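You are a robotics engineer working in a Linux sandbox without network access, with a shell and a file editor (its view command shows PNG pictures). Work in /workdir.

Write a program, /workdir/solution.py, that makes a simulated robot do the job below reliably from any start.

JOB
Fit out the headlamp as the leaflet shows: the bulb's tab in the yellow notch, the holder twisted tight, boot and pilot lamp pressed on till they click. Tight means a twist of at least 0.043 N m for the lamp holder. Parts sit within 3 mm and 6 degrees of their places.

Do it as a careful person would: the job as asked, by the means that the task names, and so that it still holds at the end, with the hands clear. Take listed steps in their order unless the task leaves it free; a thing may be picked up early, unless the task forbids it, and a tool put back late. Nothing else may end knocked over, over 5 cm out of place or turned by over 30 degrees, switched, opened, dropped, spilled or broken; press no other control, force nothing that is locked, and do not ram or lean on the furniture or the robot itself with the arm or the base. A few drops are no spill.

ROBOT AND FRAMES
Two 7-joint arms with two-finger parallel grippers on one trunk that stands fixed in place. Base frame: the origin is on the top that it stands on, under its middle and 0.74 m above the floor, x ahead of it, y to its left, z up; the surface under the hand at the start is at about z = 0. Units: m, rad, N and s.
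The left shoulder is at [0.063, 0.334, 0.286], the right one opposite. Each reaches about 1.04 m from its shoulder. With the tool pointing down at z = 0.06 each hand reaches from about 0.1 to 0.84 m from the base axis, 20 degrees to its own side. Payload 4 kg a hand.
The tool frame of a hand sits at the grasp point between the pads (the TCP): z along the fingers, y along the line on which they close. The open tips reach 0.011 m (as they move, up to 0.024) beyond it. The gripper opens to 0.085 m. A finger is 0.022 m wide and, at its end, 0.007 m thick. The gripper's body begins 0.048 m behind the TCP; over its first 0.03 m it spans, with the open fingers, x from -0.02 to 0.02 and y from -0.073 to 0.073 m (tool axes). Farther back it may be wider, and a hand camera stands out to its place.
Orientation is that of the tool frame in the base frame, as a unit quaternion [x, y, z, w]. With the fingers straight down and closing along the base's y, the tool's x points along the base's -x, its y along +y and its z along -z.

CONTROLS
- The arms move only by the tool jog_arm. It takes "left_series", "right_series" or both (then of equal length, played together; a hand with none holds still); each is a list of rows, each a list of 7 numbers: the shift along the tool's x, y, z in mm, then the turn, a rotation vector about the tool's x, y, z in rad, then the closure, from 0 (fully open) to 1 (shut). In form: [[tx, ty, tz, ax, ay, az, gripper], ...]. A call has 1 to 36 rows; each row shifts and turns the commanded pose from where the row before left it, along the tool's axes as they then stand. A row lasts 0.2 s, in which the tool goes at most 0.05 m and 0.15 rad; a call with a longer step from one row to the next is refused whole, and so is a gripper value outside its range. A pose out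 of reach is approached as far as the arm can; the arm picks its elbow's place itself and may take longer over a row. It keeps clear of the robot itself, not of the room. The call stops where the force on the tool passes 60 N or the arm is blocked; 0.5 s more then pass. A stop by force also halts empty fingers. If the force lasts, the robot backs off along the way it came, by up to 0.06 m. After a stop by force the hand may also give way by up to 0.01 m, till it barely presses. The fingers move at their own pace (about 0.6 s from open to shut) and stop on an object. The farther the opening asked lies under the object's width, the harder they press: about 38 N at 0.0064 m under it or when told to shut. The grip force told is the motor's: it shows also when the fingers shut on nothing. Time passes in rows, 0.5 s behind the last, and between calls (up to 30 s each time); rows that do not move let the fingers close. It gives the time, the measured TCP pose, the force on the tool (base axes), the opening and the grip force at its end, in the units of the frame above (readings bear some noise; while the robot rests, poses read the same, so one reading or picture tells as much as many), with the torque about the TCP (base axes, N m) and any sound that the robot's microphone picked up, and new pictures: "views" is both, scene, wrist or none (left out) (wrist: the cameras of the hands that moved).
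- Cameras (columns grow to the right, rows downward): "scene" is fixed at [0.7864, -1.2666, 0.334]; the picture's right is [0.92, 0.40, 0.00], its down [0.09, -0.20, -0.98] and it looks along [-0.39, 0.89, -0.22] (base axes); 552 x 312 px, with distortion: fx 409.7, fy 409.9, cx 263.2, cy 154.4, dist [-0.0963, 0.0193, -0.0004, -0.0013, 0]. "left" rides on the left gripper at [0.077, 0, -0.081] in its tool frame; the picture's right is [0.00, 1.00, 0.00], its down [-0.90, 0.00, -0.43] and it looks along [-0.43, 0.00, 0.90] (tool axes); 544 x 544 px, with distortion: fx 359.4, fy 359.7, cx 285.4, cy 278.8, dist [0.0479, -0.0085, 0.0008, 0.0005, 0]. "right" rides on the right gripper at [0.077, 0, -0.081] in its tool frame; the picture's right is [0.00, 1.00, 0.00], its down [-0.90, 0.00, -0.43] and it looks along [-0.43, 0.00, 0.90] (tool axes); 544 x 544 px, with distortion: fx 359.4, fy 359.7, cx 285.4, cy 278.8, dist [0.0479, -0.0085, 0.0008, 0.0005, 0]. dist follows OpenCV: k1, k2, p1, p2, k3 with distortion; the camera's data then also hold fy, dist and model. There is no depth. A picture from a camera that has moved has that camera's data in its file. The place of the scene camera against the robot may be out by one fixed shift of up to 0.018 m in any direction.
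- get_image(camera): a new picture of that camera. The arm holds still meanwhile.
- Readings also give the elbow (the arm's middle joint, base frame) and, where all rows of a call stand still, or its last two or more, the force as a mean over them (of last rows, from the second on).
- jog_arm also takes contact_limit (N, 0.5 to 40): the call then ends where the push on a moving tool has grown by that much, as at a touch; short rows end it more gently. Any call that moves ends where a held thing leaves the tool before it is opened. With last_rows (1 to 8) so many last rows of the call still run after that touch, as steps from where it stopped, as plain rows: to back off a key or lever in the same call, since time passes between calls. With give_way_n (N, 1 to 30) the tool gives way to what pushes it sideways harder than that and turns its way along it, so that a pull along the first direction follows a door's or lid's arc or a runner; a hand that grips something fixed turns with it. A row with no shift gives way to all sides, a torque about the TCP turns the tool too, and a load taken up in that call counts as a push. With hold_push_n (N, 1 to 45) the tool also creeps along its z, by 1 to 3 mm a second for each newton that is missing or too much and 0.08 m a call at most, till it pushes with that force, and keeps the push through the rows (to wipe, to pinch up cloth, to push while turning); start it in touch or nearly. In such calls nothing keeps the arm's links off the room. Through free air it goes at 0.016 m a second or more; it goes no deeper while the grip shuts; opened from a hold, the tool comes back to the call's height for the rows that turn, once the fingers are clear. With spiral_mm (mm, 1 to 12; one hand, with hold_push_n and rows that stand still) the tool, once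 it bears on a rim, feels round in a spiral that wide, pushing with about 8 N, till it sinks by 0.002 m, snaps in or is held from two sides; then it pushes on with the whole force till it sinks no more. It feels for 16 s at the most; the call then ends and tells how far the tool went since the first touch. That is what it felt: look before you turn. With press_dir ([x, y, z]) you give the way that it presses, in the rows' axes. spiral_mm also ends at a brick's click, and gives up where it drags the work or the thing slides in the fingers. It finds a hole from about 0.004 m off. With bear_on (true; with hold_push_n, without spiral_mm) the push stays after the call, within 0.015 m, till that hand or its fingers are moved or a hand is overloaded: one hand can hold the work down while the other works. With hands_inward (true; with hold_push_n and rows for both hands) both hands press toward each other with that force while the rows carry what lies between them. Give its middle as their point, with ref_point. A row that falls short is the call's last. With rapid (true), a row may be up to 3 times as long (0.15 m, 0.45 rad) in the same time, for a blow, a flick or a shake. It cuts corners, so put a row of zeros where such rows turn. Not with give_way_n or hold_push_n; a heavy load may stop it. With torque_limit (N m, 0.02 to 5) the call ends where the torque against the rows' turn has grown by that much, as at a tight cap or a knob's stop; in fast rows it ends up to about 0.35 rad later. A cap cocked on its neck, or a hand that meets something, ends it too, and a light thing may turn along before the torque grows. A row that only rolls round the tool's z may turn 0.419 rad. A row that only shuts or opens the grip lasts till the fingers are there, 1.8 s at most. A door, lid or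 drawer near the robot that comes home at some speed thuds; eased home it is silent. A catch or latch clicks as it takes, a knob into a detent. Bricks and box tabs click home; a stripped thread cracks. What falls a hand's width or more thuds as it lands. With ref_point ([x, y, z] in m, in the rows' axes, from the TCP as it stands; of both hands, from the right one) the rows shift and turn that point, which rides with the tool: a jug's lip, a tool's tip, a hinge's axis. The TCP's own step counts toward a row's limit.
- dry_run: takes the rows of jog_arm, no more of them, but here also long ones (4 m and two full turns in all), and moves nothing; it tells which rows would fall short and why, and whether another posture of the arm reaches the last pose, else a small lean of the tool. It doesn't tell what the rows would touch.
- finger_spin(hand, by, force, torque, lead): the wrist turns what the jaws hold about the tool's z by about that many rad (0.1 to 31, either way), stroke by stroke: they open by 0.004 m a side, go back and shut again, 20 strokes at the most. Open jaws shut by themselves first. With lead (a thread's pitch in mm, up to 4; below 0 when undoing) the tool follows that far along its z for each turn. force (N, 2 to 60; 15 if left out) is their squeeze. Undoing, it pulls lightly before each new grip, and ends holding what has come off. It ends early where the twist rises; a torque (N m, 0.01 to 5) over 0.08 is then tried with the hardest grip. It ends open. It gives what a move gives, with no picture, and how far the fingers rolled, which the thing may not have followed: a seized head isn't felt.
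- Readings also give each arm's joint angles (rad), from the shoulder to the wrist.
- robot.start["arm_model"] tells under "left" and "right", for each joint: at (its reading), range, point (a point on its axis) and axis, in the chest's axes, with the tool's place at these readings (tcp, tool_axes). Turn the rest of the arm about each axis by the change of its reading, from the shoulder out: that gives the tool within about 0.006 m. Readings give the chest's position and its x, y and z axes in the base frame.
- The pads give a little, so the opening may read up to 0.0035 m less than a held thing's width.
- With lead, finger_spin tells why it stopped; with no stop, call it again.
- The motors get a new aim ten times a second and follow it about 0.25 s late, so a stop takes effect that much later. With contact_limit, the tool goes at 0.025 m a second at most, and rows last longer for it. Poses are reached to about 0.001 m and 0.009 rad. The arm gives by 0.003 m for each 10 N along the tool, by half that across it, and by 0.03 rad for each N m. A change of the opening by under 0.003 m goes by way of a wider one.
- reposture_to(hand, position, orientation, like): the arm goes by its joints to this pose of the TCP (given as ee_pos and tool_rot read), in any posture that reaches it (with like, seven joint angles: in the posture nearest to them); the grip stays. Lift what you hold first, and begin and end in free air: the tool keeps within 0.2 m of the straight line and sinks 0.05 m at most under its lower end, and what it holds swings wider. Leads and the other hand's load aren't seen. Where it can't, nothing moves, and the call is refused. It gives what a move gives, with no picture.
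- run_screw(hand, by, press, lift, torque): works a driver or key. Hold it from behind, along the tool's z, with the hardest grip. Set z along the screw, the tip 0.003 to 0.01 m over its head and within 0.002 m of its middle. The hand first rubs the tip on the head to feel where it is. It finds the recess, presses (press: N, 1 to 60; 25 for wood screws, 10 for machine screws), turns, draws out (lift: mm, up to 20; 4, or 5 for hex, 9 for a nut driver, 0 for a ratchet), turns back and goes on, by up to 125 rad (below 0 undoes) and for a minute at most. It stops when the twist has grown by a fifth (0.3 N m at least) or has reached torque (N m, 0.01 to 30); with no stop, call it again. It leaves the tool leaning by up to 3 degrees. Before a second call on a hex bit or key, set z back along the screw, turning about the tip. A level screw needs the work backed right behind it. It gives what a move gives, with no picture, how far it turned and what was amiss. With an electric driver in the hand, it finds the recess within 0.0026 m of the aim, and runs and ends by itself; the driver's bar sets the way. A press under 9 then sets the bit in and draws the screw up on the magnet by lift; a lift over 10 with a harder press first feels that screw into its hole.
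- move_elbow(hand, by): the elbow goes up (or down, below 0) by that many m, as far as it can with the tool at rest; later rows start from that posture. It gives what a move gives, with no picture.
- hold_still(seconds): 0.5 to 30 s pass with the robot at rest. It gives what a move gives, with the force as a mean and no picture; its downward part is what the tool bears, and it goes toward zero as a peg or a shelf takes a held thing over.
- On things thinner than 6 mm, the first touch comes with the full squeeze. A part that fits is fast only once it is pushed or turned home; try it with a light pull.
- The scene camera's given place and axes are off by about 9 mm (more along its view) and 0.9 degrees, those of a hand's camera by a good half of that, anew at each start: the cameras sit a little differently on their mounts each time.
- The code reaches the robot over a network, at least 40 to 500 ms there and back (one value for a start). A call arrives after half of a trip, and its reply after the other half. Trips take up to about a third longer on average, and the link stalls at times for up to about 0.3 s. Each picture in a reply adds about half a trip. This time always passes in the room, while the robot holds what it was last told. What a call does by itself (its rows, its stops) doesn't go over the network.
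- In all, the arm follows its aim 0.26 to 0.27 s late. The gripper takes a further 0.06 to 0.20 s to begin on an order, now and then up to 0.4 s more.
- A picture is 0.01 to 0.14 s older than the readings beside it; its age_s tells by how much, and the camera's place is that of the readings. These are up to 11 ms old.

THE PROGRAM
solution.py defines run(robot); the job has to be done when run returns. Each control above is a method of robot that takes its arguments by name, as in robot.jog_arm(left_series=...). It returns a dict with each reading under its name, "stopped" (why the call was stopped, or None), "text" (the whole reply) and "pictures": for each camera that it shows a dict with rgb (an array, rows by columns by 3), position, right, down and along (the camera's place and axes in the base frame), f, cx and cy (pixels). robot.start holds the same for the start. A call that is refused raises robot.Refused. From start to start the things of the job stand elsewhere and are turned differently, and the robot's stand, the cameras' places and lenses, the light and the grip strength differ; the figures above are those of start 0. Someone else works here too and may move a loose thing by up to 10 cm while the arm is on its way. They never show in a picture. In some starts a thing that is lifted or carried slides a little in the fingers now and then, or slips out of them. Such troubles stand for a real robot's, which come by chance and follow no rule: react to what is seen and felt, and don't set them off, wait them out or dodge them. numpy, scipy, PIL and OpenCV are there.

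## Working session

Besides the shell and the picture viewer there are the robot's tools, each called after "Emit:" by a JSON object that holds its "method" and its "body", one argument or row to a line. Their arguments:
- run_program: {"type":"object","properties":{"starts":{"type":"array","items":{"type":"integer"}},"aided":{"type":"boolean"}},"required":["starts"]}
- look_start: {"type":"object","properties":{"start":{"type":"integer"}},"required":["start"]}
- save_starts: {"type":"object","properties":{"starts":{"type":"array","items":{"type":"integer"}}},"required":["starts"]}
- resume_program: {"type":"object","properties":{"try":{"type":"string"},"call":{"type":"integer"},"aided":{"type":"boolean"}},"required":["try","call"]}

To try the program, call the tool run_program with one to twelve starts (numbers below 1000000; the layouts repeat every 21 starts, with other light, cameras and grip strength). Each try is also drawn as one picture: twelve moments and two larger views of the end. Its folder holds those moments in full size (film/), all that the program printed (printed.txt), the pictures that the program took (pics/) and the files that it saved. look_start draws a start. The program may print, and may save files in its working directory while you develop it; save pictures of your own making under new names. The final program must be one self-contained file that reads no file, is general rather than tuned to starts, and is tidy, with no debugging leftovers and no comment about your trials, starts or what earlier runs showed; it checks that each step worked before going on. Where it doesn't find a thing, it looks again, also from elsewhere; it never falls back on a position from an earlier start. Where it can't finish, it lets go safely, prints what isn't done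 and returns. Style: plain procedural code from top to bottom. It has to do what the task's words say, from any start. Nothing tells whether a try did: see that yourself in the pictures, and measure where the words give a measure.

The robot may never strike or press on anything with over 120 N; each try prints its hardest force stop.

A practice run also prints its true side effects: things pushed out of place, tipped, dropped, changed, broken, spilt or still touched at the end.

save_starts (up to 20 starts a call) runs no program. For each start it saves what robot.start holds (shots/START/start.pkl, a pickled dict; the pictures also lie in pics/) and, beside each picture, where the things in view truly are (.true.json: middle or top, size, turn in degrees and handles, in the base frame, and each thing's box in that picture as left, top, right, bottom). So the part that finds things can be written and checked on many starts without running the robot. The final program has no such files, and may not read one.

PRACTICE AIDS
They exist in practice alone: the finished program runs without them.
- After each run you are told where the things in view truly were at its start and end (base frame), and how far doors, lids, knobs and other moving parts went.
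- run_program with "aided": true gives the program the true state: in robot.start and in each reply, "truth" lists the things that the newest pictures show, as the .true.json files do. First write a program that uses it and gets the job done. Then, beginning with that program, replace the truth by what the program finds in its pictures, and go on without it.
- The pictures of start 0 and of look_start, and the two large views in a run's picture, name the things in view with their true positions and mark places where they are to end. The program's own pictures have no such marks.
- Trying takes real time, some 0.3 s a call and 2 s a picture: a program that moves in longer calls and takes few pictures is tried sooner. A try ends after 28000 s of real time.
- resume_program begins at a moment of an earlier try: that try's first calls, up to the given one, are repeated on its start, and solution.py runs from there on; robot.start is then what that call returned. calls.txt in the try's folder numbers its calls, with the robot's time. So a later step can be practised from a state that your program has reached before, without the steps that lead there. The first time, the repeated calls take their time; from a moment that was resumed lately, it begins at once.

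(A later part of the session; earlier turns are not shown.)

Emit:
{"method": "run_program", "body": {
  "starts": [2,3,4,7,8,10,11,12,13,15,16,20],
  "aided": true
}}

```text
start 2: the program ran to its end; ended at 181 s after 124 calls; force stops 0; side effects: none; picture: runs/011_start2/film.png
truly, at the start (base frame, m): headlamp middle [0.568, 0.4, 0.036], turned 48.0 degrees; headlamp bulb middle [0.394, 0.296, 0.026], turned -90.0 degrees; lamp holder middle [0.693, 0.463, 0.02], turned 16.0 degrees; dust boot middle [0.683, 0.645, 0.015], turned 101.0 degrees; pilot lamp middle [0.302, 0.269, 0.019], turned 175.0 degrees; leaflet middle [0.351, 0.547, 0.133], turned 45.0 degrees; lamp block middle [0.452, 0.241, 0.02], turned 45.0 degrees
truly, at the end (base frame, m): headlamp middle [0.57, 0.4, 0.036], turned 47.0 degrees; lamp holder middle [0.57, 0.4, 0.079], turned 44.0 degrees; dust boot middle [0.57, 0.4, 0.07], turned 122.0 degrees; pilot lamp middle [0.603, 0.437, 0.064], turned -123.0 degrees; lamp block middle [0.452, 0.241, 0.02], turned 45.0 degrees; leaflet middle [0.351, 0.547, 0.133], turned 45.0 degrees
76.0 1 0.109 intool [ 3.8 -0.4 29.3]
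move err [-1.3  3.6  1. ] [-1. -4.  4.] t 166.9 p [601.6 440.1 186. ] yaw 227.2 z [-0.074 -0.085] F [-0.1, -0.4, -0.8] M [0.02, 0.0, -0.01] op 0.0156 14.8 j [-0.0, 0.8, 0.5, 1.2, -0.4, 1.4, -0.4] 
   TRUTH pilot lamp/over adlamp [0.569, 0.4, 0.036] 47.0 0 0.003 intool [-34.4   2.8 154.9]
   TRUTH pilot lamp/over t lamp [0.602, 0.44, 0.156] -123.0 1 0.137 intool [ 3.6  0.3 29.8]
move err [ 1.3 -1.7  1.3] [ 3. -1. -2.] t 168.8 p [604.  434.8 115.8] yaw 227.1 z [-0.073 -0.082] F [1.0, 0.0, 0.7] M [0.01, 0.01, 0.0] op 0.0156 15.2 j [-0.0, 0.8, 0.4, 1.3, -0.4, 1.2, -0.3] 
move err [ 0.8 -0.9  1. ] [ 2.  1. -2.] t 169.9 p [603.5 435.6 115.5] yaw 227.1 z [-0.075 -0.083] F [-0.3, -0.6, -0.6] M [0.0, 0.0, -0.02] op 0.0156 15.2 j [-0.0, 0.8, 0.4, 1.3, -0.4, 1.2, -0.3] 
   TRUTH pilot lamp/near adlamp [0.569, 0.4, 0.036] 47.0 0 0.003 intool [-40.4  -1.2  84.5]
   TRUTH pilot lamp/near t lamp [0.604, 0.436, 0.085] -123.0 1 0.067 intool [ 4.   0.1 30.2]
still {'hold_push_n': 11, 'press_dir': [0.11248478111799055, -0.0031187462640018745, 0.9936485532815809]} t 173.3 p [603.2 436.8  93.4] yaw 227.1 z [-0.073 -0.082] F [-4.6, 0.6, 11.2] M [0.02, 0.13, 0.0] op 0.0156 15.3 j [-0.0, 0.9, 0.4, 1.3, -0.4, 1.2, -0.3] ['heard: snap']
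grip t 175.2 p [603.2 436.8  93.3] yaw 227.1 z [-0.073 -0.082] F [1.1, 0.6, -0.4] M [0.0, 0.0, 0.0] op 0.0295 0.1 j [-0.0, 0.9, 0.4, 1.3, -0.4, 1.2, -0.3] 
   TRUTH pilot lamp/open adlamp [0.57, 0.4, 0.036] 47.0 0 0.003 intool [-43.    0.6  62.4]
   TRUTH pilot lamp/open t lamp [0.603, 0.437, 0.064] -123.0 0 0.045 intool [ 3.2 -0.3 29.1]
move err [ 1.  -2.2 -5.8] [0. 0. 0.] t 177.8 p [604.2 434.6 144.2] yaw 227.1 z [-0.073 -0.082] F [0.1, 0.1, 0.6] M [-0.02, 0.0, -0.01] op 0.0295 0.0 j [-0.0, 0.8, 0.4, 1.2, -0.4, 1.3, -0.3] 
   TRUTH pilot lamp/up adlamp [0.57, 0.4, 0.036] 47.0 0 0.003 intool [-36.4  -1.8 112.9]
   TRUTH pilot lamp/up t lamp [0.603, 0.437, 0.064] -123.0 0 0.045 intool [ 9.8 -2.7 79.6]
move err [-0.4  0.8 -0.5] [-6.  1. -3.] t 180.5 p [568.6 400.8 169.5] yaw 187.7 z [0.147 0.014] F [0.4, 0.1, 0.2] M [0.01, 0.06, -0.02] op 0.0295 0.1 j [0.1, 0.5, 0.3, 1.7, -0.2, 0.8, 0.2] 
   TRUTH final p bulb [0.57, 0.399, 0.059] 48.0 0 0.033 intool [-15.2   1.3 109.5]
   TRUTH final holder [0.57, 0.4, 0.079] 44.0 0 0.059 intool [-12.1   0.4  89.7]
   TRUTH final t boot [0.57, 0.4, 0.07] 122.0 0 0.055 intool [-13.4   0.4  98.6]
   TRUTH final t lamp [0.603, 0.437, 0.064] -123.0 0 0.045 intool [ 23.  -31.9 109.9]

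start 3: the program ran to its end; ended at 111 s after 105 calls; force stops 0; side effects: none; picture: runs/011_start3/film.png
truly, at the start (base frame, m): headlamp middle [0.471, -0.496, 0.036], turned -47.0 degrees; headlamp bulb middle [0.238, -0.35, 0.013], turned 122.0 degrees; lamp holder middle [0.474, -0.723, 0.02], turned -5.0 degrees; dust boot middle [0.695, -0.539, 0.015], turned -86.0 degrees; pilot lamp middle [0.346, -0.631, 0.019], turned -24.0 degrees; leaflet middle [0.578, -0.246, 0.133], turned -49.0 degrees; lamp block middle [0.295, -0.351, 0.02], turned -66.0 degrees
truly, at the end (base frame, m): headlamp middle [0.472, -0.497, 0.036], turned -47.0 degrees; headlamp bulb middle [0.238, -0.35, 0.013], turned 122.0 degrees; lamp holder middle [0.472, -0.497, 0.079], turned -51.0 degrees; dust boot middle [0.472, -0.497, 0.07], turned -115.0 degrees; pilot lamp middle [0.506, -0.533, 0.064], turned -24.0 degrees; lamp block middle [0.295, -0.351, 0.02], turned -66.0 degrees; leaflet middle [0.578, -0.246, 0.133], turned -49.0 degrees
61 13.8 j [-0.7, 0.4, 0.1, 1.8, -0.1, 0.9, 0.1] 
   TRUTH pilot lamp/lift adlamp [0.472, -0.496, 0.036] -47.0 0 0.003 intool [  -9.9 -183.   125.4]
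   TRUTH pilot lamp/lift t lamp [0.346, -0.629, 0.134] -24.0 2 0.115 intool [-0.5  0.2 27.9]
move err [-1.  -1.1  1.1] [-0.  4. -1.] t 101.2 p [ 506.1 -534.4  186.1] yaw 133.0 z [-0.004 -0.   ] F [0.1, 0.6, 0.6] M [-0.01, 0.02, 0.0] op 0.0161 13.4 j [-0.4, 0.5, 0.1, 1.5, -0.0, 1.1, -0.3] 
   TRUTH pilot lamp/over adlamp [0.472, -0.496, 0.036] -47.0 0 0.003 intool [-50.9  -1.7 150.2]
   TRUTH pilot lamp/over t lamp [0.506, -0.534, 0.159] -24.0 2 0.14 intool [-0.3 -0.3 27.1]
move err [ 0.5 -0.5 -0.6] [-0.  4. -1.] t 102.5 p [ 507.6 -533.8  111.8] yaw 133.0 z [-0.004 -0.   ] F [-0.6, 0.9, 0.9] M [-0.03, -0.02, 0.02] op 0.0161 13.1 j [-0.4, 0.6, 0.1, 1.6, -0.0, 0.9, -0.4] 
   TRUTH pilot lamp/near adlamp [0.472, -0.496, 0.036] -47.0 0 0.003 intool [-51.7   0.   75.9]
   TRUTH pilot lamp/near t lamp [0.507, -0.534, 0.084] -24.0 2 0.065 intool [-0.2  0.5 27.8]
still {'hold_push_n': 11} t 105.7 p [ 506.8 -534.    91.2] yaw 133.1 z [-0.007  0.005] F [-4.2, 3.1, 9.7] M [0.08, 0.07, 0.01] op 0.0161 23.0 j [-0.4, 0.7, 0.1, 1.6, -0.0, 0.8, -0.3] ['heard: snap']
grip t 108.0 p [ 507.4 -533.4   91.2] yaw 133.0 z [-0.004  0.006] F [-0.1, -0.2, 0.6] M [-0.02, 0.01, 0.01] op 0.0297 0.2 j [-0.4, 0.7, 0.1, 1.6, -0.0, 0.8, -0.3] 
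   TRUTH pilot lamp/open adlamp [0.472, -0.497, 0.036] -47.0 0 0.003 intool [-50.4   1.2  55.6]
   TRUTH pilot lamp/open t lamp [0.506, -0.533, 0.064] -24.0 0 0.045 intool [-1.1  0.8 27.2]
move err [ 0.   0.9 -3.2] [-2. -4. -2.] t 109.1 p [ 507.4 -532.5  146.8] yaw 133.0 z [-0.003  0.003] F [0.8, -0.1, -0.3] M [-0.01, 0.02, -0.02] op 0.0297 0.1 j [-0.4, 0.6, 0.1, 1.6, -0.0, 1.0, -0.4] 
   TRUTH pilot lamp/up adlamp [0.472, -0.497, 0.036] -47.0 0 0.003 intool [-49.6   1.7 111. ]
   TRUTH pilot lamp/up t lamp [0.506, -0.533, 0.064] -24.0 0 0.045 intool [-0.2  1.4 82.8]
move err [ 0.2 -1.  -2.5] [-2. -0.  8.] t 110.6 p [ 472.2 -497.   167.5] yaw 158.5 z [ 0.139 -0.057] F [-0.7, -0.2, -0.2] M [0.02, -0.02, -0.03] op 0.0297 0.1 j [-0.4, 0.4, -0.1, 1.9, 0.0, 0.7, -0.0] 
   TRUTH final p bulb [0.238, -0.35, 0.013] 122.0 76 -0.01 intool [-291.9  -51.2  111.7]
   TRUTH final holder [0.472, -0.497, 0.079] -51.0 0 0.059 intool [-13.5  -0.1  87.5]
   TRUTH final t boot [0.472, -0.497, 0.07] -115.0 0 0.055 intool [-14.9  -0.1  96.4]
   TRUTH final t lamp [0.506, -0.533, 0.064] -24.0 0 0.045 intool [ 28.5  20.9 109.1]

start 4: the program ran to its end; ended at 203 s after 125 calls; force stops 0; side effects: none; picture: runs/011_start4/film.png
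truly, at the start (base frame, m): headlamp middle [0.474, -0.502, 0.036], turned -45.0 degrees; headlamp bulb middle [0.398, -0.384, 0.026], turned -173.0 degrees; lamp holder middle [0.505, -0.71, 0.02], turned -147.0 degrees; dust boot middle [0.727, -0.603, 0.015], turned 146.0 degrees; pilot lamp middle [0.365, -0.281, 0.019], turned 118.0 degrees; lamp block middle [0.311, -0.382, 0.02], turned -45.0 degrees; leaflet middle [0.619, -0.258, 0.133], turned -26.0 degrees
truly, at the end (base frame, m): headlamp middle [0.473, -0.502, 0.036], turned -45.0 degrees; headlamp bulb middle [0.473, -0.503, 0.059], turned -47.0 degrees; lamp holder middle [0.473, -0.502, 0.079], turned -47.0 degrees; dust boot middle [0.473, -0.502, 0.07], turned 123.0 degrees; pilot lamp middle [0.508, -0.537, 0.064], turned 75.0 degrees; lamp block middle [0.311, -0.382, 0.02], turned -45.0 degrees; leaflet middle [0.619, -0.258, 0.133], turned -26.0 degrees
amp [0.366, -0.282, 0.133] 118.0 0 0.114 intool [-1.8  0.2 29.7]
move err [-2.3  2.1 -1.6] [0. 6. 4.] t 188.4 p [ 507.1 -535.4  183.4] yaw 135.2 z [-0.006  0.   ] F [0.0, 0.4, -1.0] M [0.0, 0.03, -0.03] op 0.016 29.6 j [-0.5, 0.5, -0.0, 1.5, 0.0, 1.1, -0.4] 
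   TRUTH pilot lamp/over adlamp [0.473, -0.501, 0.036] -45.0 0 0.003 intool [-47.7  -1.  147.6]
   TRUTH pilot lamp/over t lamp [0.506, -0.534, 0.155] 75.0 0 0.137 intool [-1.6 -0.3 28.4]
move err [3.3 1.5 1.1] [-3. -7.  2.] t 190.6 p [ 513.  -536.1  114.7] yaw 135.3 z [ 0.001 -0.003] F [-0.2, -0.6, 0.3] M [-0.01, -0.01, -0.01] op 0.016 30.0 j [-0.4, 0.6, -0.0, 1.6, 0.0, 0.9, -0.4] 
move err [-0.5 -0.4  0.3] [-3.  3.  2.] t 191.8 p [ 509.2 -538.   113.9] yaw 135.3 z [-0.01  -0.003] F [0.0, 0.5, -0.7] M [0.02, 0.0, 0.0] op 0.016 30.2 j [-0.4, 0.6, -0.0, 1.6, 0.0, 0.9, -0.4] 
   TRUTH pilot lamp/near adlamp [0.473, -0.501, 0.036] -45.0 0 0.003 intool [-51.4  -1.5  78.2]
   TRUTH pilot lamp/near t lamp [0.508, -0.537, 0.085] 75.0 0 0.066 intool [-1.4 -0.1 28.9]
still {'hold_push_n': 11} t 195.5 p [ 509.7 -538.2   92.5] yaw 135.3 z [-0.008 -0.003] F [-1.1, 0.6, 11.9] M [0.07, 0.06, -0.04] op 0.016 30.1 j [-0.4, 0.7, -0.0, 1.6, 0.0, 0.8, -0.4] ['heard: snap']
grip t 197.3 p [ 509.7 -538.1   92.4] yaw 135.3 z [-0.008 -0.003] F [0.2, -0.4, 0.8] M [0.0, 0.03, 0.06] op 0.0296 0.1 j [-0.4, 0.7, -0.0, 1.6, 0.0, 0.8, -0.4] 
   TRUTH pilot lamp/open adlamp [0.473, -0.502, 0.036] -45.0 0 0.003 intool [-51.3  -0.3  56.6]
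   TRUTH pilot lamp/open t lamp [0.508, -0.537, 0.064] 75.0 0 0.045 intool [-1.9  0.2 28.4]
move err [-1.9 -0.5 -6.6] [-1. -2.  0.] t 199.5 p [ 507.8 -538.6  143.4] yaw 135.3 z [-0.006 -0.004] F [0.0, 0.5, 0.5] M [-0.01, -0.03, 0.03] op 0.0296 0.0 j [-0.4, 0.6, -0.0, 1.6, 0.0, 1.0, -0.4] 
   TRUTH pilot lamp/up adlamp [0.473, -0.502, 0.036] -45.0 0 0.003 intool [-50.3  -2.3 107.5]
   TRUTH pilot lamp/up t lamp [0.508, -0.537, 0.064] 75.0 0 0.045 intool [-0.9 -1.8 79.4]
move err [-0.1  1.2  0.6] [ 2.  5. -1.] t 201.8 p [ 472.9 -499.8  170.6] yaw 157.4 z [ 0.133 -0.055] F [-0.1, 0.6, 0.6] M [0.02, -0.04, -0.01] op 0.0296 0.0 j [-0.5, 0.4, -0.1, 1.9, 0.1, 0.7, -0.1] 
   TRUTH final p bulb [0.473, -0.503, 0.059] -47.0 0 0.033 intool [-14.8   3.  110.6]
   TRUTH final holder [0.473, -0.502, 0.079] -47.0 0 0.059 intool [-12.3   2.   90.8]
   TRUTH final t boot [0.473, -0.502, 0.07] 123.0 0 0.055 intool [-13.6   2.   99.7]
   TRUTH final t lamp [0.508, -0.537, 0.064] 75.0 0 0.045 intool [ 30.8  20.9 112.2]

start 7: the program ran to its end; ended at 125 s after 121 calls; force stops 0; side effects: none; picture: runs/011_start7/film.png
truly, at the start (base frame, m): headlamp middle [0.474, -0.502, 0.036], turned -45.0 degrees; headlamp bulb middle [0.2, -0.454, 0.026], turned -135.0 degrees; lamp holder middle [0.652, -0.558, 0.02], turned 72.0 degrees; dust boot middle [0.715, -0.609, 0.015], turned -58.0 degrees; pilot lamp middle [0.332, -0.314, 0.019], turned -148.0 degrees; lamp block middle [0.311, -0.382, 0.02], turned -45.0 degrees; leaflet middle [0.667, -0.297, 0.133], turned -46.0 degrees
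truly, at the end (base frame, m): headlamp middle [0.475, -0.503, 0.036], turned -46.0 degrees; lamp holder middle [0.475, -0.503, 0.079], turned -50.0 degrees; dust boot middle [0.475, -0.503, 0.07], turned -80.0 degrees; pilot lamp middle [0.51, -0.539, 0.064], turned 145.0 degrees; lamp block middle [0.311, -0.382, 0.02], turned -45.0 degrees; leaflet middle [0.667, -0.297, 0.133], turned -46.0 degrees
[0.332, -0.312, 0.131] -147.0 1 0.112 intool [-1.1 -0.1 29.2]
move err [-0.9 -4.2  2.1] [-2.  5. -5.] t 115.4 p [ 510.1 -542.4  187.1] yaw 133.7 z [-0.005 -0.002] F [0.1, -0.6, 1.5] M [0.01, 0.03, 0.01] op 0.0161 21.5 j [-0.3, 0.6, 0.2, 1.5, -0.1, 1.1, -0.3] 
   TRUTH pilot lamp/over adlamp [0.475, -0.502, 0.036] -46.0 0 0.003 intool [-53.1  -3.3 151.2]
   TRUTH pilot lamp/over t lamp [0.509, -0.542, 0.158] 143.0 2 0.139 intool [-1.   0.4 29.1]
move err [-0.5  4.1 -2.3] [1. 2. 3.] t 116.5 p [ 510.7 -534.   111.5] yaw 133.8 z [-0.007 -0.001] F [0.9, 0.3, -0.1] M [-0.03, -0.02, 0.0] op 0.0161 22.2 j [-0.3, 0.6, 0.2, 1.6, -0.2, 0.9, -0.3] 
move err [ 0.7 -0.8  0.9] [1. 2. 3.] t 117.3 p [ 511.9 -538.9  114.7] yaw 133.8 z [-0.007 -0.001] F [-0.1, 0.3, 0.3] M [0.04, -0.01, 0.04] op 0.0161 21.8 j [-0.3, 0.7, 0.2, 1.6, -0.1, 0.9, -0.2] 
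   TRUTH pilot lamp/near adlamp [0.475, -0.502, 0.036] -46.0 0 0.003 intool [-51.9   0.6  78.9]
   TRUTH pilot lamp/near t lamp [0.511, -0.539, 0.085] 143.0 1 0.067 intool [-0.4  0.5 29.7]
still {'hold_push_n': 11} t 120.1 p [ 510.7 -538.9   92.4] yaw 133.8 z [-0.006  0.001] F [-6.0, 1.7, 10.6] M [0.08, 0.15, -0.02] op 0.0157 21.3 j [-0.3, 0.7, 0.2, 1.6, -0.2, 0.9, -0.2] ['heard: snap']
grip t 121.7 p [ 510.5 -538.9   92.4] yaw 133.8 z [-0.004 -0.   ] F [0.6, -0.4, 0.1] M [0.01, 0.02, 0.0] op 0.0302 0.1 j [-0.3, 0.7, 0.2, 1.6, -0.2, 0.8, -0.2] 
   TRUTH pilot lamp/open adlamp [0.475, -0.503, 0.036] -46.0 0 0.003 intool [-50.3   0.5  56.5]
   TRUTH pilot lamp/open t lamp [0.51, -0.539, 0.064] 145.0 0 0.045 intool [-0.2  0.3 28.4]
move err [ 0.1 -1.6 -3.3] [-2. -4.  0.] t 122.9 p [ 510.6 -540.5  146.7] yaw 133.8 z [-0.003 -0.001] F [-0.5, 0.1, 0.0] M [0.02, 0.02, 0.02] op 0.0302 0.1 j [-0.3, 0.6, 0.2, 1.6, -0.1, 1.0, -0.2] 
   TRUTH pilot lamp/up adlamp [0.475, -0.503, 0.036] -46.0 0 0.003 intool [-51.6  -0.6 110.8]
   TRUTH pilot lamp/up t lamp [0.51, -0.539, 0.064] 145.0 0 0.045 intool [-1.4 -0.8 82.7]
move err [ 1.2  1.1 -1.8] [-1. -1. -5.] t 124.5 p [ 476.2 -500.9  168.2] yaw 157.2 z [ 0.139 -0.058] F [0.3, -1.3, 0.6] M [0.0, -0.01, -0.01] op 0.0302 0.1 j [-0.3, 0.4, 0.1, 1.9, -0.1, 0.7, 0.1] 
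   TRUTH final p bulb [0.474, -0.504, 0.059] -45.0 0 0.033 intool [-17.3   3.7 107.8]
   TRUTH final holder [0.475, -0.503, 0.079] -50.0 0 0.059 intool [-13.7   2.4  88.1]
   TRUTH final t boot [0.475, -0.503, 0.07] -80.0 0 0.055 intool [-15.1   2.4  97. ]
   TRUTH final t lamp [0.51, -0.539, 0.064] 145.0 0 0.045 intool [ 29.7  22.  109.9]

start 8: the program ran to its end; ended at 173 s after 120 calls; force stops 0; side effects: none; picture: runs/011_start8/film.png
truly, at the start (base frame, m): headlamp middle [0.476, -0.504, 0.036], turned -42.0 degrees; headlamp bulb middle [0.253, -0.354, 0.033], turned 61.0 degrees; lamp holder middle [0.315, -0.509, 0.02], turned -130.0 degrees; dust boot middle [0.566, -0.683, 0.015], turned -11.0 degrees; pilot lamp middle [0.377, -0.282, 0.019], turned 39.0 degrees; leaflet middle [0.665, -0.304, 0.133], turned -61.0 degrees; lamp block middle [0.241, -0.414, 0.02], turned -73.0 degrees
truly, at the end (base frame, m): headlamp middle [0.477, -0.504, 0.036], turned -45.0 degrees; lamp holder middle [0.477, -0.504, 0.079], turned -49.0 degrees; dust boot middle [0.477, -0.504, 0.07], turned -21.0 degrees; pilot lamp middle [0.513, -0.539, 0.064], turned -15.0 degrees; leaflet middle [0.665, -0.304, 0.133], turned -61.0 degrees; lamp block middle [0.24, -0.414, 0.02], turned -72.0 degrees
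, -0.285, 0.132] 39.0 2 0.113 intool [-0.3 -0.4 27.9]
move err [-1.1  2.4  0.1] [-7.  3.  6.] t 158.6 p [ 511.5 -536.5  185.1] yaw 135.3 z [-0.003 -0.007] F [-0.2, -0.4, 0.4] M [0.02, 0.0, 0.04] op 0.0159 27.2 j [-0.3, 0.6, 0.2, 1.5, -0.1, 1.1, -0.2] 
   TRUTH pilot lamp/over adlamp [0.477, -0.504, 0.036] -45.0 0 0.003 intool [-47.8   0.  149. ]
   TRUTH pilot lamp/over t lamp [0.512, -0.537, 0.158] -14.0 1 0.139 intool [ 0.6 -0.2 27.1]
move err [-1.1  1.1  0.7] [-2.  1. -3.] t 160.6 p [ 511.5 -537.8  112.8] yaw 134.8 z [-0.001 -0.002] F [0.7, 0.3, 1.5] M [-0.01, 0.04, 0.0] op 0.0159 27.1 j [-0.3, 0.6, 0.2, 1.6, -0.2, 0.9, -0.2] 
move err [ 0.1  0.1 -0.5] [-4.  2. -2.] t 161.7 p [ 512.7 -538.8  111.6] yaw 134.9 z [-0.002 -0.004] F [-1.1, -0.2, -0.6] M [-0.01, 0.01, -0.02] op 0.0159 27.2 j [-0.3, 0.7, 0.2, 1.6, -0.2, 0.9, -0.2] 
   TRUTH pilot lamp/near adlamp [0.477, -0.504, 0.036] -45.0 0 0.003 intool [-50.    0.5  75.5]
   TRUTH pilot lamp/near t lamp [0.513, -0.539, 0.084] -15.0 1 0.066 intool [ 0.3 -0.2 27.6]
still {'hold_push_n': 11} t 165.2 p [ 512.8 -539.4   91.2] yaw 134.8 z [ 0.001 -0.007] F [-2.6, 0.7, 9.7] M [-0.01, 0.06, -0.05] op 0.0159 26.9 j [-0.3, 0.7, 0.2, 1.6, -0.2, 0.8, -0.2] ['heard: snap']
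grip t 166.9 p [ 512.8 -539.5   91.1] yaw 134.8 z [ 0.    -0.004] F [0.2, 0.2, 0.8] M [0.0, -0.02, -0.01] op 0.0295 0.1 j [-0.3, 0.7, 0.2, 1.6, -0.2, 0.8, -0.2] 
   TRUTH pilot lamp/open adlamp [0.477, -0.504, 0.036] -45.0 0 0.003 intool [-50.6   0.2  54.9]
   TRUTH pilot lamp/open t lamp [0.513, -0.539, 0.064] -15.0 0 0.045 intool [-0.3 -0.6 27.1]
move err [-2.4 -1.2 -4.4] [0. 0. 0.] t 169.6 p [ 510.4 -540.7  145.6] yaw 134.8 z [ 0.001 -0.007] F [0.4, 0.1, 0.8] M [-0.01, -0.02, 0.02] op 0.0295 0.1 j [-0.3, 0.6, 0.2, 1.6, -0.2, 1.0, -0.2] 
   TRUTH pilot lamp/up adlamp [0.477, -0.504, 0.036] -45.0 0 0.003 intool [-50.2  -2.6 109.3]
   TRUTH pilot lamp/up t lamp [0.513, -0.539, 0.064] -15.0 0 0.045 intool [ 0.1 -3.4 81.6]
move err [ 1.9  1.1 -0.1] [-3.  2.  5.] t 171.8 p [ 478.9 -502.9  169.9] yaw 157.7 z [ 0.137 -0.06 ] F [0.0, 0.7, 0.6] M [-0.02, 0.03, 0.01] op 0.0295 0.2 j [-0.3, 0.4, 0.1, 1.9, -0.1, 0.7, 0.1] 
   TRUTH final p bulb [0.477, -0.506, 0.059] -45.0 0 0.033 intool [-17.1   3.2 109.6]
   TRUTH final holder [0.477, -0.504, 0.079] -49.0 0 0.059 intool [-14.9   1.5  89.7]
   TRUTH final t boot [0.477, -0.504, 0.07] -21.0 0 0.055 intool [-16.2   1.4  98.6]
   TRUTH final t lamp [0.513, -0.539, 0.064] -15.0 0 0.045 intool [ 29.   20.1 111.5]

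start 10: the program ran to its end; ended at 196 s after 126 calls; force stops 0; side effects: none; picture: runs/011_start10/film.png
truly, at the start (base frame, m): headlamp middle [0.462, -0.501, 0.036], turned -46.0 degrees; headlamp bulb middle [0.374, -0.216, 0.026], turned -43.0 degrees; lamp holder middle [0.288, -0.515, 0.02], turned -123.0 degrees; dust boot middle [0.361, -0.623, 0.015], turned 98.0 degrees; pilot lamp middle [0.567, -0.696, 0.019], turned 149.0 degrees; lamp block middle [0.311, -0.382, 0.02], turned -45.0 degrees; leaflet middle [0.656, -0.323, 0.133], turned -66.0 degrees
truly, at the end (base frame, m): headlamp middle [0.463, -0.502, 0.036], turned -46.0 degrees; headlamp bulb middle [0.462, -0.503, 0.059], turned -46.0 degrees; lamp holder middle [0.463, -0.502, 0.079], turned -50.0 degrees; dust boot middle [0.463, -0.502, 0.07], turned 99.0 degrees; pilot lamp middle [0.498, -0.538, 0.064], turned 160.0 degrees; lamp block middle [0.311, -0.382, 0.02], turned -45.0 degrees; leaflet middle [0.656, -0.323, 0.133], turned -66.0 degrees
.0] op 0.0159 28.3 j [-0.8, 0.9, -0.4, 1.0, 0.3, 1.3, -0.2] 
   TRUTH pilot lamp/lift adlamp [0.463, -0.502, 0.036] -46.0 0 0.003 intool [-199.8  -94.2  121.6]
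   TRUTH pilot lamp/lift t lamp [0.569, -0.694, 0.13] 150.0 1 0.112 intool [-0.6 -0.8 29.1]
move err [-0.5  0.8 -0.3] [-8. -8.  2.] t 182.3 p [ 497.5 -537.9  184.7] yaw 134.1 z [ 0.008 -0.008] F [0.3, -0.4, -0.2] M [0.04, -0.02, 0.03] op 0.0159 28.5 j [-0.7, 0.6, -0.4, 1.6, 0.3, 1.1, -0.6] 
   TRUTH pilot lamp/over adlamp [0.463, -0.502, 0.036] -46.0 0 0.003 intool [-51.4  -0.2 148.2]
   TRUTH pilot lamp/over t lamp [0.497, -0.537, 0.157] 140.0 1 0.138 intool [-1.3 -0.3 27.7]
move err [0.8 0.  0.4] [-3. -1.  4.] t 184.6 p [ 498.8 -538.7  113.5] yaw 134.2 z [ 0.001 -0.003] F [-1.0, 0.4, 0.0] M [0.03, 0.0, 0.0] op 0.0159 28.2 j [-0.7, 0.7, -0.4, 1.6, 0.3, 0.9, -0.6] 
   TRUTH pilot lamp/near adlamp [0.463, -0.502, 0.036] -46.0 0 0.003 intool [-51.5  -0.   77.4]
   TRUTH pilot lamp/near t lamp [0.498, -0.538, 0.085] 160.0 0 0.066 intool [-1.1  0.1 28.5]
still {'hold_push_n': 11} t 188.4 p [ 498.7 -538.7   92.6] yaw 134.2 z [ 0.    -0.004] F [-3.2, 1.3, 10.8] M [0.04, 0.15, -0.01] op 0.0159 28.4 j [-0.7, 0.7, -0.4, 1.7, 0.3, 0.8, -0.6] ['heard: snap']
grip t 190.5 p [ 498.6 -538.7   92.5] yaw 134.2 z [ 0.    -0.004] F [-0.6, 0.3, 0.3] M [-0.01, -0.02, 0.0] op 0.0299 0.1 j [-0.7, 0.7, -0.4, 1.7, 0.3, 0.8, -0.6] 
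   TRUTH pilot lamp/open adlamp [0.463, -0.502, 0.036] -46.0 0 0.003 intool [-51.3  -0.2  56.3]
   TRUTH pilot lamp/open t lamp [0.498, -0.538, 0.064] 160.0 0 0.045 intool [-1.  -0.1 28.5]
move err [ 0.1 -0.5 -6. ] [-1. -2.  0.] t 192.6 p [ 498.7 -539.2  144. ] yaw 134.2 z [ 0.002 -0.005] F [-0.6, -0.2, -1.4] M [-0.01, -0.02, 0.01] op 0.0299 0.1 j [-0.7, 0.6, -0.4, 1.6, 0.3, 1.0, -0.6] 
   TRUTH pilot lamp/up adlamp [0.463, -0.502, 0.036] -46.0 0 0.003 intool [-52.1  -0.6 107.7]
   TRUTH pilot lamp/up t lamp [0.498, -0.538, 0.064] 160.0 0 0.045 intool [-1.8 -0.5 80. ]
move err [ 1.  -0.4  0.7] [-2. -1. -5.] t 195.2 p [ 464.  -502.4  170.7] yaw 156.6 z [ 0.138 -0.061] F [-0.3, 0.1, 0.3] M [0.03, 0.0, 0.01] op 0.0299 0.0 j [-0.8, 0.4, -0.5, 1.9, 0.3, 0.8, -0.3] 
   TRUTH final p bulb [0.462, -0.503, 0.059] -46.0 0 0.033 intool [-18.5   1.2 110.2]
   TRUTH final holder [0.463, -0.502, 0.079] -50.0 0 0.059 intool [-14.9  -0.1  90.5]
   TRUTH final t boot [0.463, -0.502, 0.07] 99.0 0 0.055 intool [-16.3  -0.1  99.4]
   TRUTH final t lamp [0.498, -0.538, 0.064] 160.0 0 0.045 intool [ 28.7  19.  112.3]

start 11: the program ran to its end; ended at 114 s after 107 calls; force stops 0; side effects: none; picture: runs/011_start11/film.png
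truly, at the start (base frame, m): headlamp middle [0.474, -0.496, 0.036], turned -50.0 degrees; headlamp bulb middle [0.346, -0.613, 0.026], turned 64.0 degrees; lamp holder middle [0.587, -0.624, 0.02], turned 22.0 degrees; dust boot middle [0.701, -0.602, 0.015], turned 167.0 degrees; pilot lamp middle [0.261, -0.312, 0.019], turned 152.0 degrees; lamp block middle [0.311, -0.382, 0.02], turned -45.0 degrees; leaflet middle [0.581, -0.223, 0.133], turned -49.0 degrees
truly, at the end (base frame, m): headlamp middle [0.474, -0.497, 0.036], turned -50.0 degrees; headlamp bulb middle [0.474, -0.497, 0.077], turned -47.0 degrees; lamp holder middle [0.535, -0.672, 0.016], turned -85.0 degrees; dust boot middle [0.474, -0.497, 0.07], turned 140.0 degrees; pilot lamp middle [0.507, -0.535, 0.064], turned 127.0 degrees; lamp block middle [0.311, -0.382, 0.02], turned -45.0 degrees; leaflet middle [0.581, -0.223, 0.133], turned -49.0 degrees
. -1.] t 104.4 p [ 511.9 -539.7  184.2] yaw 129.9 z [-0.176  0.209] F [-0.2, 0.1, 0.5] M [0.04, 0.0, -0.01] op 0.0161 32.1 j [-0.5, 0.7, -0.0, 1.2, -0.1, 1.5, -0.4] 
   TRUTH pilot lamp/over adlamp [0.474, -0.496, 0.036] -50.0 0 0.003 intool [-15.2   0.9 158.4]
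   TRUTH pilot lamp/over t lamp [0.51, -0.537, 0.153] 127.0 1 0.134 intool [ 5.4 -0.3 30.9]
move err [-4.  2.  1.] [-2. -4.  1.] t 105.7 p [ 504.7 -534.8  116.9] yaw 130.0 z [-0.172  0.207] F [-0.3, 0.7, -0.1] M [0.01, 0.04, 0.03] op 0.0161 32.1 j [-0.5, 0.8, -0.0, 1.3, -0.1, 1.3, -0.3] 
move err [ 0.1 -0.9 -0.6] [-1. -2.  1.] t 106.6 p [ 508.8 -537.7  115.3] yaw 130.0 z [-0.174  0.208] F [0.9, 0.5, 0.0] M [0.0, 0.0, -0.02] op 0.0161 31.9 j [-0.5, 0.8, -0.0, 1.3, -0.1, 1.3, -0.3] 
   TRUTH pilot lamp/near adlamp [0.474, -0.496, 0.036] -50.0 0 0.003 intool [-30.8  -0.1  91.1]
   TRUTH pilot lamp/near t lamp [0.507, -0.535, 0.084] 127.0 1 0.065 intool [ 5.4 -0.3 31. ]
still {'hold_push_n': 11, 'press_dir': [0.27308366336088646, -0.0006985875120976703, 0.9619900336182728]} t 109.5 p [ 509.  -537.3   94.8] yaw 130.1 z [-0.172  0.207] F [-3.8, 1.0, 11.4] M [0.1, 0.05, 0.03] op 0.0161 31.8 j [-0.5, 0.8, -0.0, 1.3, -0.1, 1.2, -0.3] ['heard: snap']
grip t 110.9 p [ 508.9 -537.2   94.7] yaw 130.1 z [-0.172  0.207] F [0.5, 0.0, 0.6] M [-0.01, -0.01, 0.03] op 0.0304 0.0 j [-0.5, 0.8, -0.0, 1.3, -0.1, 1.2, -0.3] 
   TRUTH pilot lamp/open adlamp [0.474, -0.497, 0.036] -50.0 0 0.003 intool [-35.4   0.9  70.9]
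   TRUTH pilot lamp/open t lamp [0.507, -0.535, 0.064] 127.0 0 0.045 intool [ 5.5  0.1 30.3]
move err [ 0.4 -1.1 -5. ] [-0.  0. -2.] t 112.2 p [ 509.3 -538.3  145. ] yaw 130.0 z [-0.172  0.207] F [0.7, 0.0, -0.8] M [0.01, -0.03, 0.02] op 0.0304 0.0 j [-0.5, 0.8, -0.0, 1.3, -0.1, 1.3, -0.3] 
   TRUTH pilot lamp/up adlamp [0.474, -0.497, 0.036] -50.0 0 0.003 intool [-23.    0.6 119.6]
   TRUTH pilot lamp/up t lamp [0.507, -0.535, 0.064] 127.0 0 0.045 intool [18.  -0.3 79.1]
move err [-1.   2.3 -0.5] [ 2.  9. -0.] t 114.1 p [ 473.  -493.7  169.5] yaw 158.1 z [ 0.13  -0.054] F [0.3, 0.2, -0.4] M [0.0, -0.03, -0.01] op 0.0304 0.1 j [-0.5, 0.4, -0.1, 1.9, 0.1, 0.7, -0.1] 
   TRUTH final p bulb [0.474, -0.497, 0.077] -47.0 173 0.049 intool [-10.9   2.6  91.9]
   TRUTH final holder [0.535, -0.672, 0.016] -85.0 110 -0.012 intool [101.1 142.2 169.6]
   TRUTH final t boot [0.474, -0.497, 0.07] 140.0 0 0.055 intool [-11.8   2.6  98.8]
   TRUTH final t lamp [0.507, -0.535, 0.064] 127.0 0 0.045 intool [ 31.6  25.5 111.1]

start 12: the program ran to its end; ended at 177 s after 127 calls; force stops 0; side effects: none; picture: runs/011_start12/film.png
truly, at the start (base frame, m): headlamp middle [0.478, -0.502, 0.036], turned -49.0 degrees; headlamp bulb middle [0.385, -0.387, 0.026], turned -134.0 degrees; lamp holder middle [0.621, -0.643, 0.02], turned 36.0 degrees; dust boot middle [0.422, -0.639, 0.015], turned -154.0 degrees; pilot lamp middle [0.621, -0.475, 0.019], turned 137.0 degrees; lamp block middle [0.311, -0.382, 0.02], turned -45.0 degrees; leaflet middle [0.627, -0.254, 0.133], turned -37.0 degrees
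truly, at the end (base frame, m): headlamp middle [0.478, -0.503, 0.036], turned -50.0 degrees; lamp holder middle [0.478, -0.503, 0.079], turned -49.0 degrees; dust boot middle [0.478, -0.503, 0.07], turned -178.0 degrees; pilot lamp middle [0.511, -0.541, 0.064], turned 117.0 degrees; lamp block middle [0.311, -0.382, 0.02], turned -45.0 degrees; leaflet middle [0.627, -0.254, 0.133], turned -37.0 degrees
-0.01, 0.0] op 0.0161 21.5 j [-0.2, 0.8, 0.1, 1.2, -0.1, 1.2, 0.0] 
   TRUTH pilot lamp/lift adlamp [0.478, -0.503, 0.036] -50.0 0 0.003 intool [-130.1   64.1  123.8]
   TRUTH pilot lamp/lift t lamp [0.621, -0.474, 0.132] 137.0 1 0.113 intool [ 0.5  0.  27.2]
move err [0. 0. 0.] [2. 4. 1.] t 165.1 p [ 510.7 -541.7  185. ] yaw 130.0 z [-0.004  0.002] F [-0.2, 0.1, -0.2] M [-0.01, 0.03, 0.02] op 0.0161 21.5 j [-0.3, 0.6, 0.2, 1.5, -0.1, 1.1, -0.3] 
   TRUTH pilot lamp/over adlamp [0.478, -0.503, 0.036] -50.0 0 0.003 intool [-50.1  -0.1 149.2]
   TRUTH pilot lamp/over t lamp [0.511, -0.541, 0.157] 102.0 1 0.139 intool [-0.2 -0.7 28. ]
move err [ 0.1 -0.2 -0.6] [4. 3. 1.] t 166.9 p [ 510.8 -541.9  111.4] yaw 130.0 z [-0.003  0.004] F [-0.2, 0.1, 0.1] M [0.01, 0.01, 0.01] op 0.0158 20.3 j [-0.3, 0.7, 0.2, 1.6, -0.2, 0.9, -0.3] 
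   TRUTH pilot lamp/near adlamp [0.478, -0.503, 0.036] -50.0 0 0.003 intool [-50.5   0.1  75.6]
   TRUTH pilot lamp/near t lamp [0.511, -0.541, 0.084] 117.0 1 0.065 intool [-0.4 -0.7 27.4]
still {'hold_push_n': 11} t 170.4 p [ 510.8 -541.4   90.9] yaw 130.0 z [-0.003  0.004] F [-3.6, 1.4, 11.9] M [0.05, 0.11, -0.02] op 0.0158 20.7 j [-0.3, 0.7, 0.2, 1.6, -0.2, 0.8, -0.3] ['heard: snap']
grip t 172.3 p [ 510.7 -541.4   90.8] yaw 129.9 z [-0.001  0.003] F [-0.1, 0.5, 0.1] M [0.01, -0.01, 0.01] op 0.0304 0.1 j [-0.3, 0.7, 0.2, 1.6, -0.2, 0.8, -0.3] 
   TRUTH pilot lamp/open adlamp [0.478, -0.503, 0.036] -50.0 0 0.003 intool [-50.3   0.5  54.9]
   TRUTH pilot lamp/open t lamp [0.511, -0.541, 0.064] 117.0 0 0.045 intool [-0.  -0.5 26.8]
move err [ 0.5  0.1 -5.5] [-2. -4. -2.] t 174.2 p [ 511.2 -541.3  144.5] yaw 129.9 z [0.001 0.002] F [-0.2, -0.2, -0.3] M [0.01, 0.0, 0.0] op 0.0304 0.1 j [-0.3, 0.6, 0.2, 1.6, -0.2, 1.0, -0.3] 
   TRUTH pilot lamp/up adlamp [0.478, -0.503, 0.036] -50.0 0 0.003 intool [-50.6   1.1 108.5]
   TRUTH pilot lamp/up t lamp [0.511, -0.541, 0.064] 117.0 0 0.045 intool [-0.3  0.1 80.5]
move err [-0.1  0.1  0.4] [-1. -3.  1.] t 176.5 p [ 477.9 -502.9  170.4] yaw 157.6 z [ 0.141 -0.058] F [1.2, -0.4, -0.1] M [0.02, -0.01, -0.01] op 0.0304 0.0 j [-0.3, 0.4, 0.1, 1.9, -0.1, 0.7, 0.1] 
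   TRUTH final p bulb [0.477, -0.503, 0.059] -50.0 0 0.033 intool [-17.8   0.4 110. ]
   TRUTH final holder [0.478, -0.503, 0.079] -49.0 0 0.059 intool [-13.8   0.   90.4]
   TRUTH final t boot [0.478, -0.503, 0.07] -178.0 0 0.055 intool [-15.2   0.   99.2]
   TRUTH final t lamp [0.511, -0.541, 0.064] 117.0 0 0.045 intool [ 28.4  22.6 112. ]

start 13: the program ran to its end; ended at 129 s after 126 calls; force stops 0; side effects: none; picture: runs/011_start13/film.png
truly, at the start (base frame, m): headlamp middle [0.476, -0.495, 0.036], turned -44.0 degrees; headlamp bulb middle [0.26, -0.447, 0.026], turned 113.0 degrees; lamp holder middle [0.569, -0.677, 0.02], turned -6.0 degrees; dust boot middle [0.43, -0.674, 0.015], turned -59.0 degrees; pilot lamp middle [0.375, -0.314, 0.019], turned 88.0 degrees; lamp block middle [0.311, -0.382, 0.02], turned -45.0 degrees; leaflet middle [0.679, -0.318, 0.133], turned -50.0 degrees
truly, at the end (base frame, m): headlamp middle [0.477, -0.494, 0.036], turned -45.0 degrees; lamp holder middle [0.477, -0.494, 0.079], turned -50.0 degrees; dust boot middle [0.477, -0.494, 0.07], turned -61.0 degrees; pilot lamp middle [0.513, -0.53, 0.064], turned 40.0 degrees; lamp block middle [0.311, -0.382, 0.02], turned -45.0 degrees; leaflet middle [0.679, -0.318, 0.133], turned -50.0 degrees
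0, -0.01, 0.02] op 0.0161 28.8 j [-0.1, 0.2, -0.1, 2.1, 0.1, 0.8, -0.0] 
   TRUTH pilot lamp/lift adlamp [0.477, -0.494, 0.036] -45.0 0 0.003 intool [ 91.5 184.1 124.8]
   TRUTH pilot lamp/lift t lamp [0.376, -0.316, 0.132] 88.0 1 0.114 intool [ 1.   0.7 28.4]
move err [ 2.4 -0.1 -1.4] [2. 6. 3.] t 120.5 p [ 514.5 -529.   183.6] yaw 135.2 z [-0.006  0.002] F [0.2, -0.4, -0.4] M [-0.04, -0.02, -0.01] op 0.0161 28.0 j [-0.3, 0.6, 0.1, 1.5, -0.1, 1.1, -0.3] 
   TRUTH pilot lamp/over adlamp [0.477, -0.494, 0.036] -45.0 0 0.003 intool [-50.5   1.3 147.9]
   TRUTH pilot lamp/over t lamp [0.515, -0.53, 0.155] 40.0 1 0.136 intool [ 1.2  0.3 28.6]
move err [ 0.9 -0.1 -0.2] [2. 4. 8.] t 121.6 p [ 513. -529.  112.] yaw 135.4 z [-0.004  0.002] F [0.4, -0.3, -0.5] M [0.0, -0.01, 0.03] op 0.0161 28.1 j [-0.3, 0.6, 0.1, 1.6, -0.1, 0.9, -0.3] 
   TRUTH pilot lamp/near adlamp [0.477, -0.494, 0.036] -45.0 0 0.003 intool [-49.9   0.2  76.2]
   TRUTH pilot lamp/near t lamp [0.513, -0.529, 0.084] 40.0 1 0.065 intool [ 0.1 -0.  28. ]
still {'hold_push_n': 11} t 124.4 p [ 512.3 -529.    91.2] yaw 135.3 z [-0.004  0.002] F [-5.3, 1.0, 10.5] M [0.05, 0.06, 0.05] op 0.0161 28.1 j [-0.3, 0.7, 0.1, 1.6, -0.1, 0.8, -0.3] ['heard: snap']
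grip t 125.8 p [ 512.2 -529.1   91.2] yaw 135.4 z [-0.001  0.003] F [-0.5, -0.5, -0.8] M [0.01, -0.05, 0.02] op 0.0302 0.0 j [-0.3, 0.7, 0.1, 1.6, -0.1, 0.8, -0.3] 
   TRUTH pilot lamp/open adlamp [0.477, -0.494, 0.036] -45.0 0 0.003 intool [-49.6  -0.2  55.3]
   TRUTH pilot lamp/open t lamp [0.513, -0.53, 0.064] 40.0 0 0.045 intool [ 1.3  0.1 27.2]
move err [ 0.5 -0.4 -5.2] [-1. -2. -0.] t 127.1 p [ 512.7 -529.5  144.8] yaw 135.3 z [-0.002  0.001] F [-0.1, 0.2, -0.2] M [-0.01, -0.01, -0.01] op 0.0302 0.0 j [-0.3, 0.6, 0.1, 1.6, -0.1, 1.0, -0.3] 
   TRUTH pilot lamp/up adlamp [0.477, -0.494, 0.036] -45.0 0 0.003 intool [-50.1  -0.2 108.9]
   TRUTH pilot lamp/up t lamp [0.513, -0.53, 0.064] 40.0 0 0.045 intool [ 0.7  0.1 80.8]
move err [0.  0.8 0.5] [-2. -0.  1.] t 128.6 p [ 477.  -493.2  170.5] yaw 158.6 z [ 0.139 -0.057] F [1.0, 0.6, 0.0] M [-0.03, -0.06, -0.02] op 0.0302 0.1 j [-0.4, 0.4, 0.0, 1.9, -0.0, 0.7, 0.0] 
   TRUTH final p bulb [0.476, -0.495, 0.059] -45.0 0 0.033 intool [-17.1   1.8 110.2]
   TRUTH final holder [0.477, -0.494, 0.079] -50.0 0 0.059 intool [-13.5   0.6  90.5]
   TRUTH final t boot [0.477, -0.494, 0.07] -61.0 0 0.055 intool [-14.8   0.5  99.4]
   TRUTH final t lamp [0.513, -0.53, 0.064] 40.0 0 0.045 intool [ 30.4  20.9 112.4]

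start 15: the program ran to its end; ended at 172 s after 125 calls; force stops 0; side effects: none; picture: runs/011_start15/film.png
truly, at the start (base frame, m): headlamp middle [0.474, -0.502, 0.036], turned -45.0 degrees; headlamp bulb middle [0.368, -0.323, 0.026], turned 139.0 degrees; lamp holder middle [0.306, -0.534, 0.02], turned -82.0 degrees; dust boot middle [0.597, -0.655, 0.015], turned -54.0 degrees; pilot lamp middle [0.294, -0.447, 0.019], turned 110.0 degrees; lamp block middle [0.311, -0.382, 0.02], turned -45.0 degrees; leaflet middle [0.727, -0.355, 0.133], turned -54.0 degrees
truly, at the end (base frame, m): headlamp middle [0.474, -0.502, 0.036], turned -45.0 degrees; headlamp bulb middle [0.473, -0.504, 0.059], turned -45.0 degrees; lamp holder middle [0.474, -0.502, 0.079], turned 114.0 degrees; dust boot middle [0.474, -0.502, 0.07], turned -67.0 degrees; pilot lamp middle [0.51, -0.538, 0.064], turned 62.0 degrees; lamp block middle [0.311, -0.382, 0.02], turned -45.0 degrees; leaflet middle [0.727, -0.355, 0.133], turned -54.0 degrees
 [-0.  3. -6.] t 159.3 p [ 511.9 -537.3  184.9] yaw 134.7 z [-0.056  0.054] F [-0.2, 1.0, -0.3] M [-0.01, -0.05, -0.01] op 0.0158 27.5 j [-0.3, 0.6, 0.2, 1.4, -0.2, 1.2, -0.2] 
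   TRUTH pilot lamp/over adlamp [0.474, -0.502, 0.036] -45.0 0 0.003 intool [-40.1   1.8 152.5]
   TRUTH pilot lamp/over t lamp [0.512, -0.537, 0.157] 62.0 0 0.138 intool [ 2.  -0.3 27.8]
move err [-0.8 -0.8  0.4] [-1.  1. -1.] t 161.1 p [ 509.1 -539.2  112.8] yaw 134.9 z [-0.054  0.053] F [-0.6, 0.0, -0.2] M [-0.02, 0.03, 0.01] op 0.0158 27.4 j [-0.3, 0.7, 0.2, 1.5, -0.2, 1.0, -0.2] 
move err [-0.  -0.3 -0.6] [ 1. -0. -1.] t 162.3 p [ 509.9 -538.7  111.8] yaw 134.9 z [-0.053  0.054] F [-0.7, -0.3, -0.6] M [0.01, 0.02, 0.0] op 0.0158 27.1 j [-0.3, 0.7, 0.2, 1.5, -0.2, 1.0, -0.2] 
   TRUTH pilot lamp/near adlamp [0.474, -0.502, 0.036] -45.0 0 0.003 intool [-45.4  -0.4  79.5]
   TRUTH pilot lamp/near t lamp [0.509, -0.538, 0.084] 62.0 0 0.065 intool [ 1.   0.2 27.8]
still {'hold_push_n': 11, 'press_dir': [0.0754195052662083, -3.469446951953614e-18, 0.9971518932566898]} t 165.8 p [ 510.  -538.4   91.3] yaw 134.9 z [-0.053  0.054] F [-0.2, 2.4, 9.5] M [0.06, 0.05, -0.03] op 0.0158 26.9 j [-0.3, 0.7, 0.2, 1.6, -0.2, 1.0, -0.2] ['heard: snap']
grip t 167.5 p [ 509.9 -538.3   91.2] yaw 134.9 z [-0.053  0.054] F [-0.2, 0.1, -0.3] M [-0.03, 0.01, 0.0] op 0.0303 0.1 j [-0.3, 0.7, 0.2, 1.6, -0.2, 1.0, -0.2] 
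   TRUTH pilot lamp/open adlamp [0.474, -0.502, 0.036] -45.0 0 0.003 intool [-46.7  -0.2  58.9]
   TRUTH pilot lamp/open t lamp [0.51, -0.538, 0.064] 62.0 0 0.045 intool [ 1.9 -0.3 27.1]
move err [-0.4 -0.7 -3.7] [-3. -1. -2.] t 169.4 p [ 509.5 -539.   146.3] yaw 134.8 z [-0.052  0.052] F [-0.7, 0.0, 0.0] M [0.03, 0.01, -0.05] op 0.0303 0.1 j [-0.3, 0.6, 0.2, 1.5, -0.2, 1.1, -0.2] 
   TRUTH pilot lamp/up adlamp [0.474, -0.502, 0.036] -45.0 0 0.003 intool [-43.   -0.9 113.8]
   TRUTH pilot lamp/up t lamp [0.51, -0.538, 0.064] 62.0 0 0.045 intool [ 5.7 -1.1 82.1]
move err [ 0.9  0.1 -0.7] [ 1.  7. -0.] t 171.6 p [ 474.9 -501.9  169.3] yaw 157.4 z [ 0.131 -0.057] F [0.0, 0.7, 0.1] M [-0.03, -0.04, 0.01] op 0.0303 0.0 j [-0.3, 0.4, 0.2, 1.9, -0.1, 0.7, 0.1] 
   TRUTH final p bulb [0.473, -0.504, 0.059] -45.0 0 0.033 intool [-16.7   2.4 109. ]
   TRUTH final holder [0.474, -0.502, 0.079] 114.0 0 0.059 intool [-13.7   0.3  89.3]
   TRUTH final t boot [0.474, -0.502, 0.07] -67.0 0 0.055 intool [-15.    0.2  98.2]
   TRUTH final t lamp [0.51, -0.538, 0.064] 62.0 0 0.045 intool [ 30.7  19.7 110.9]

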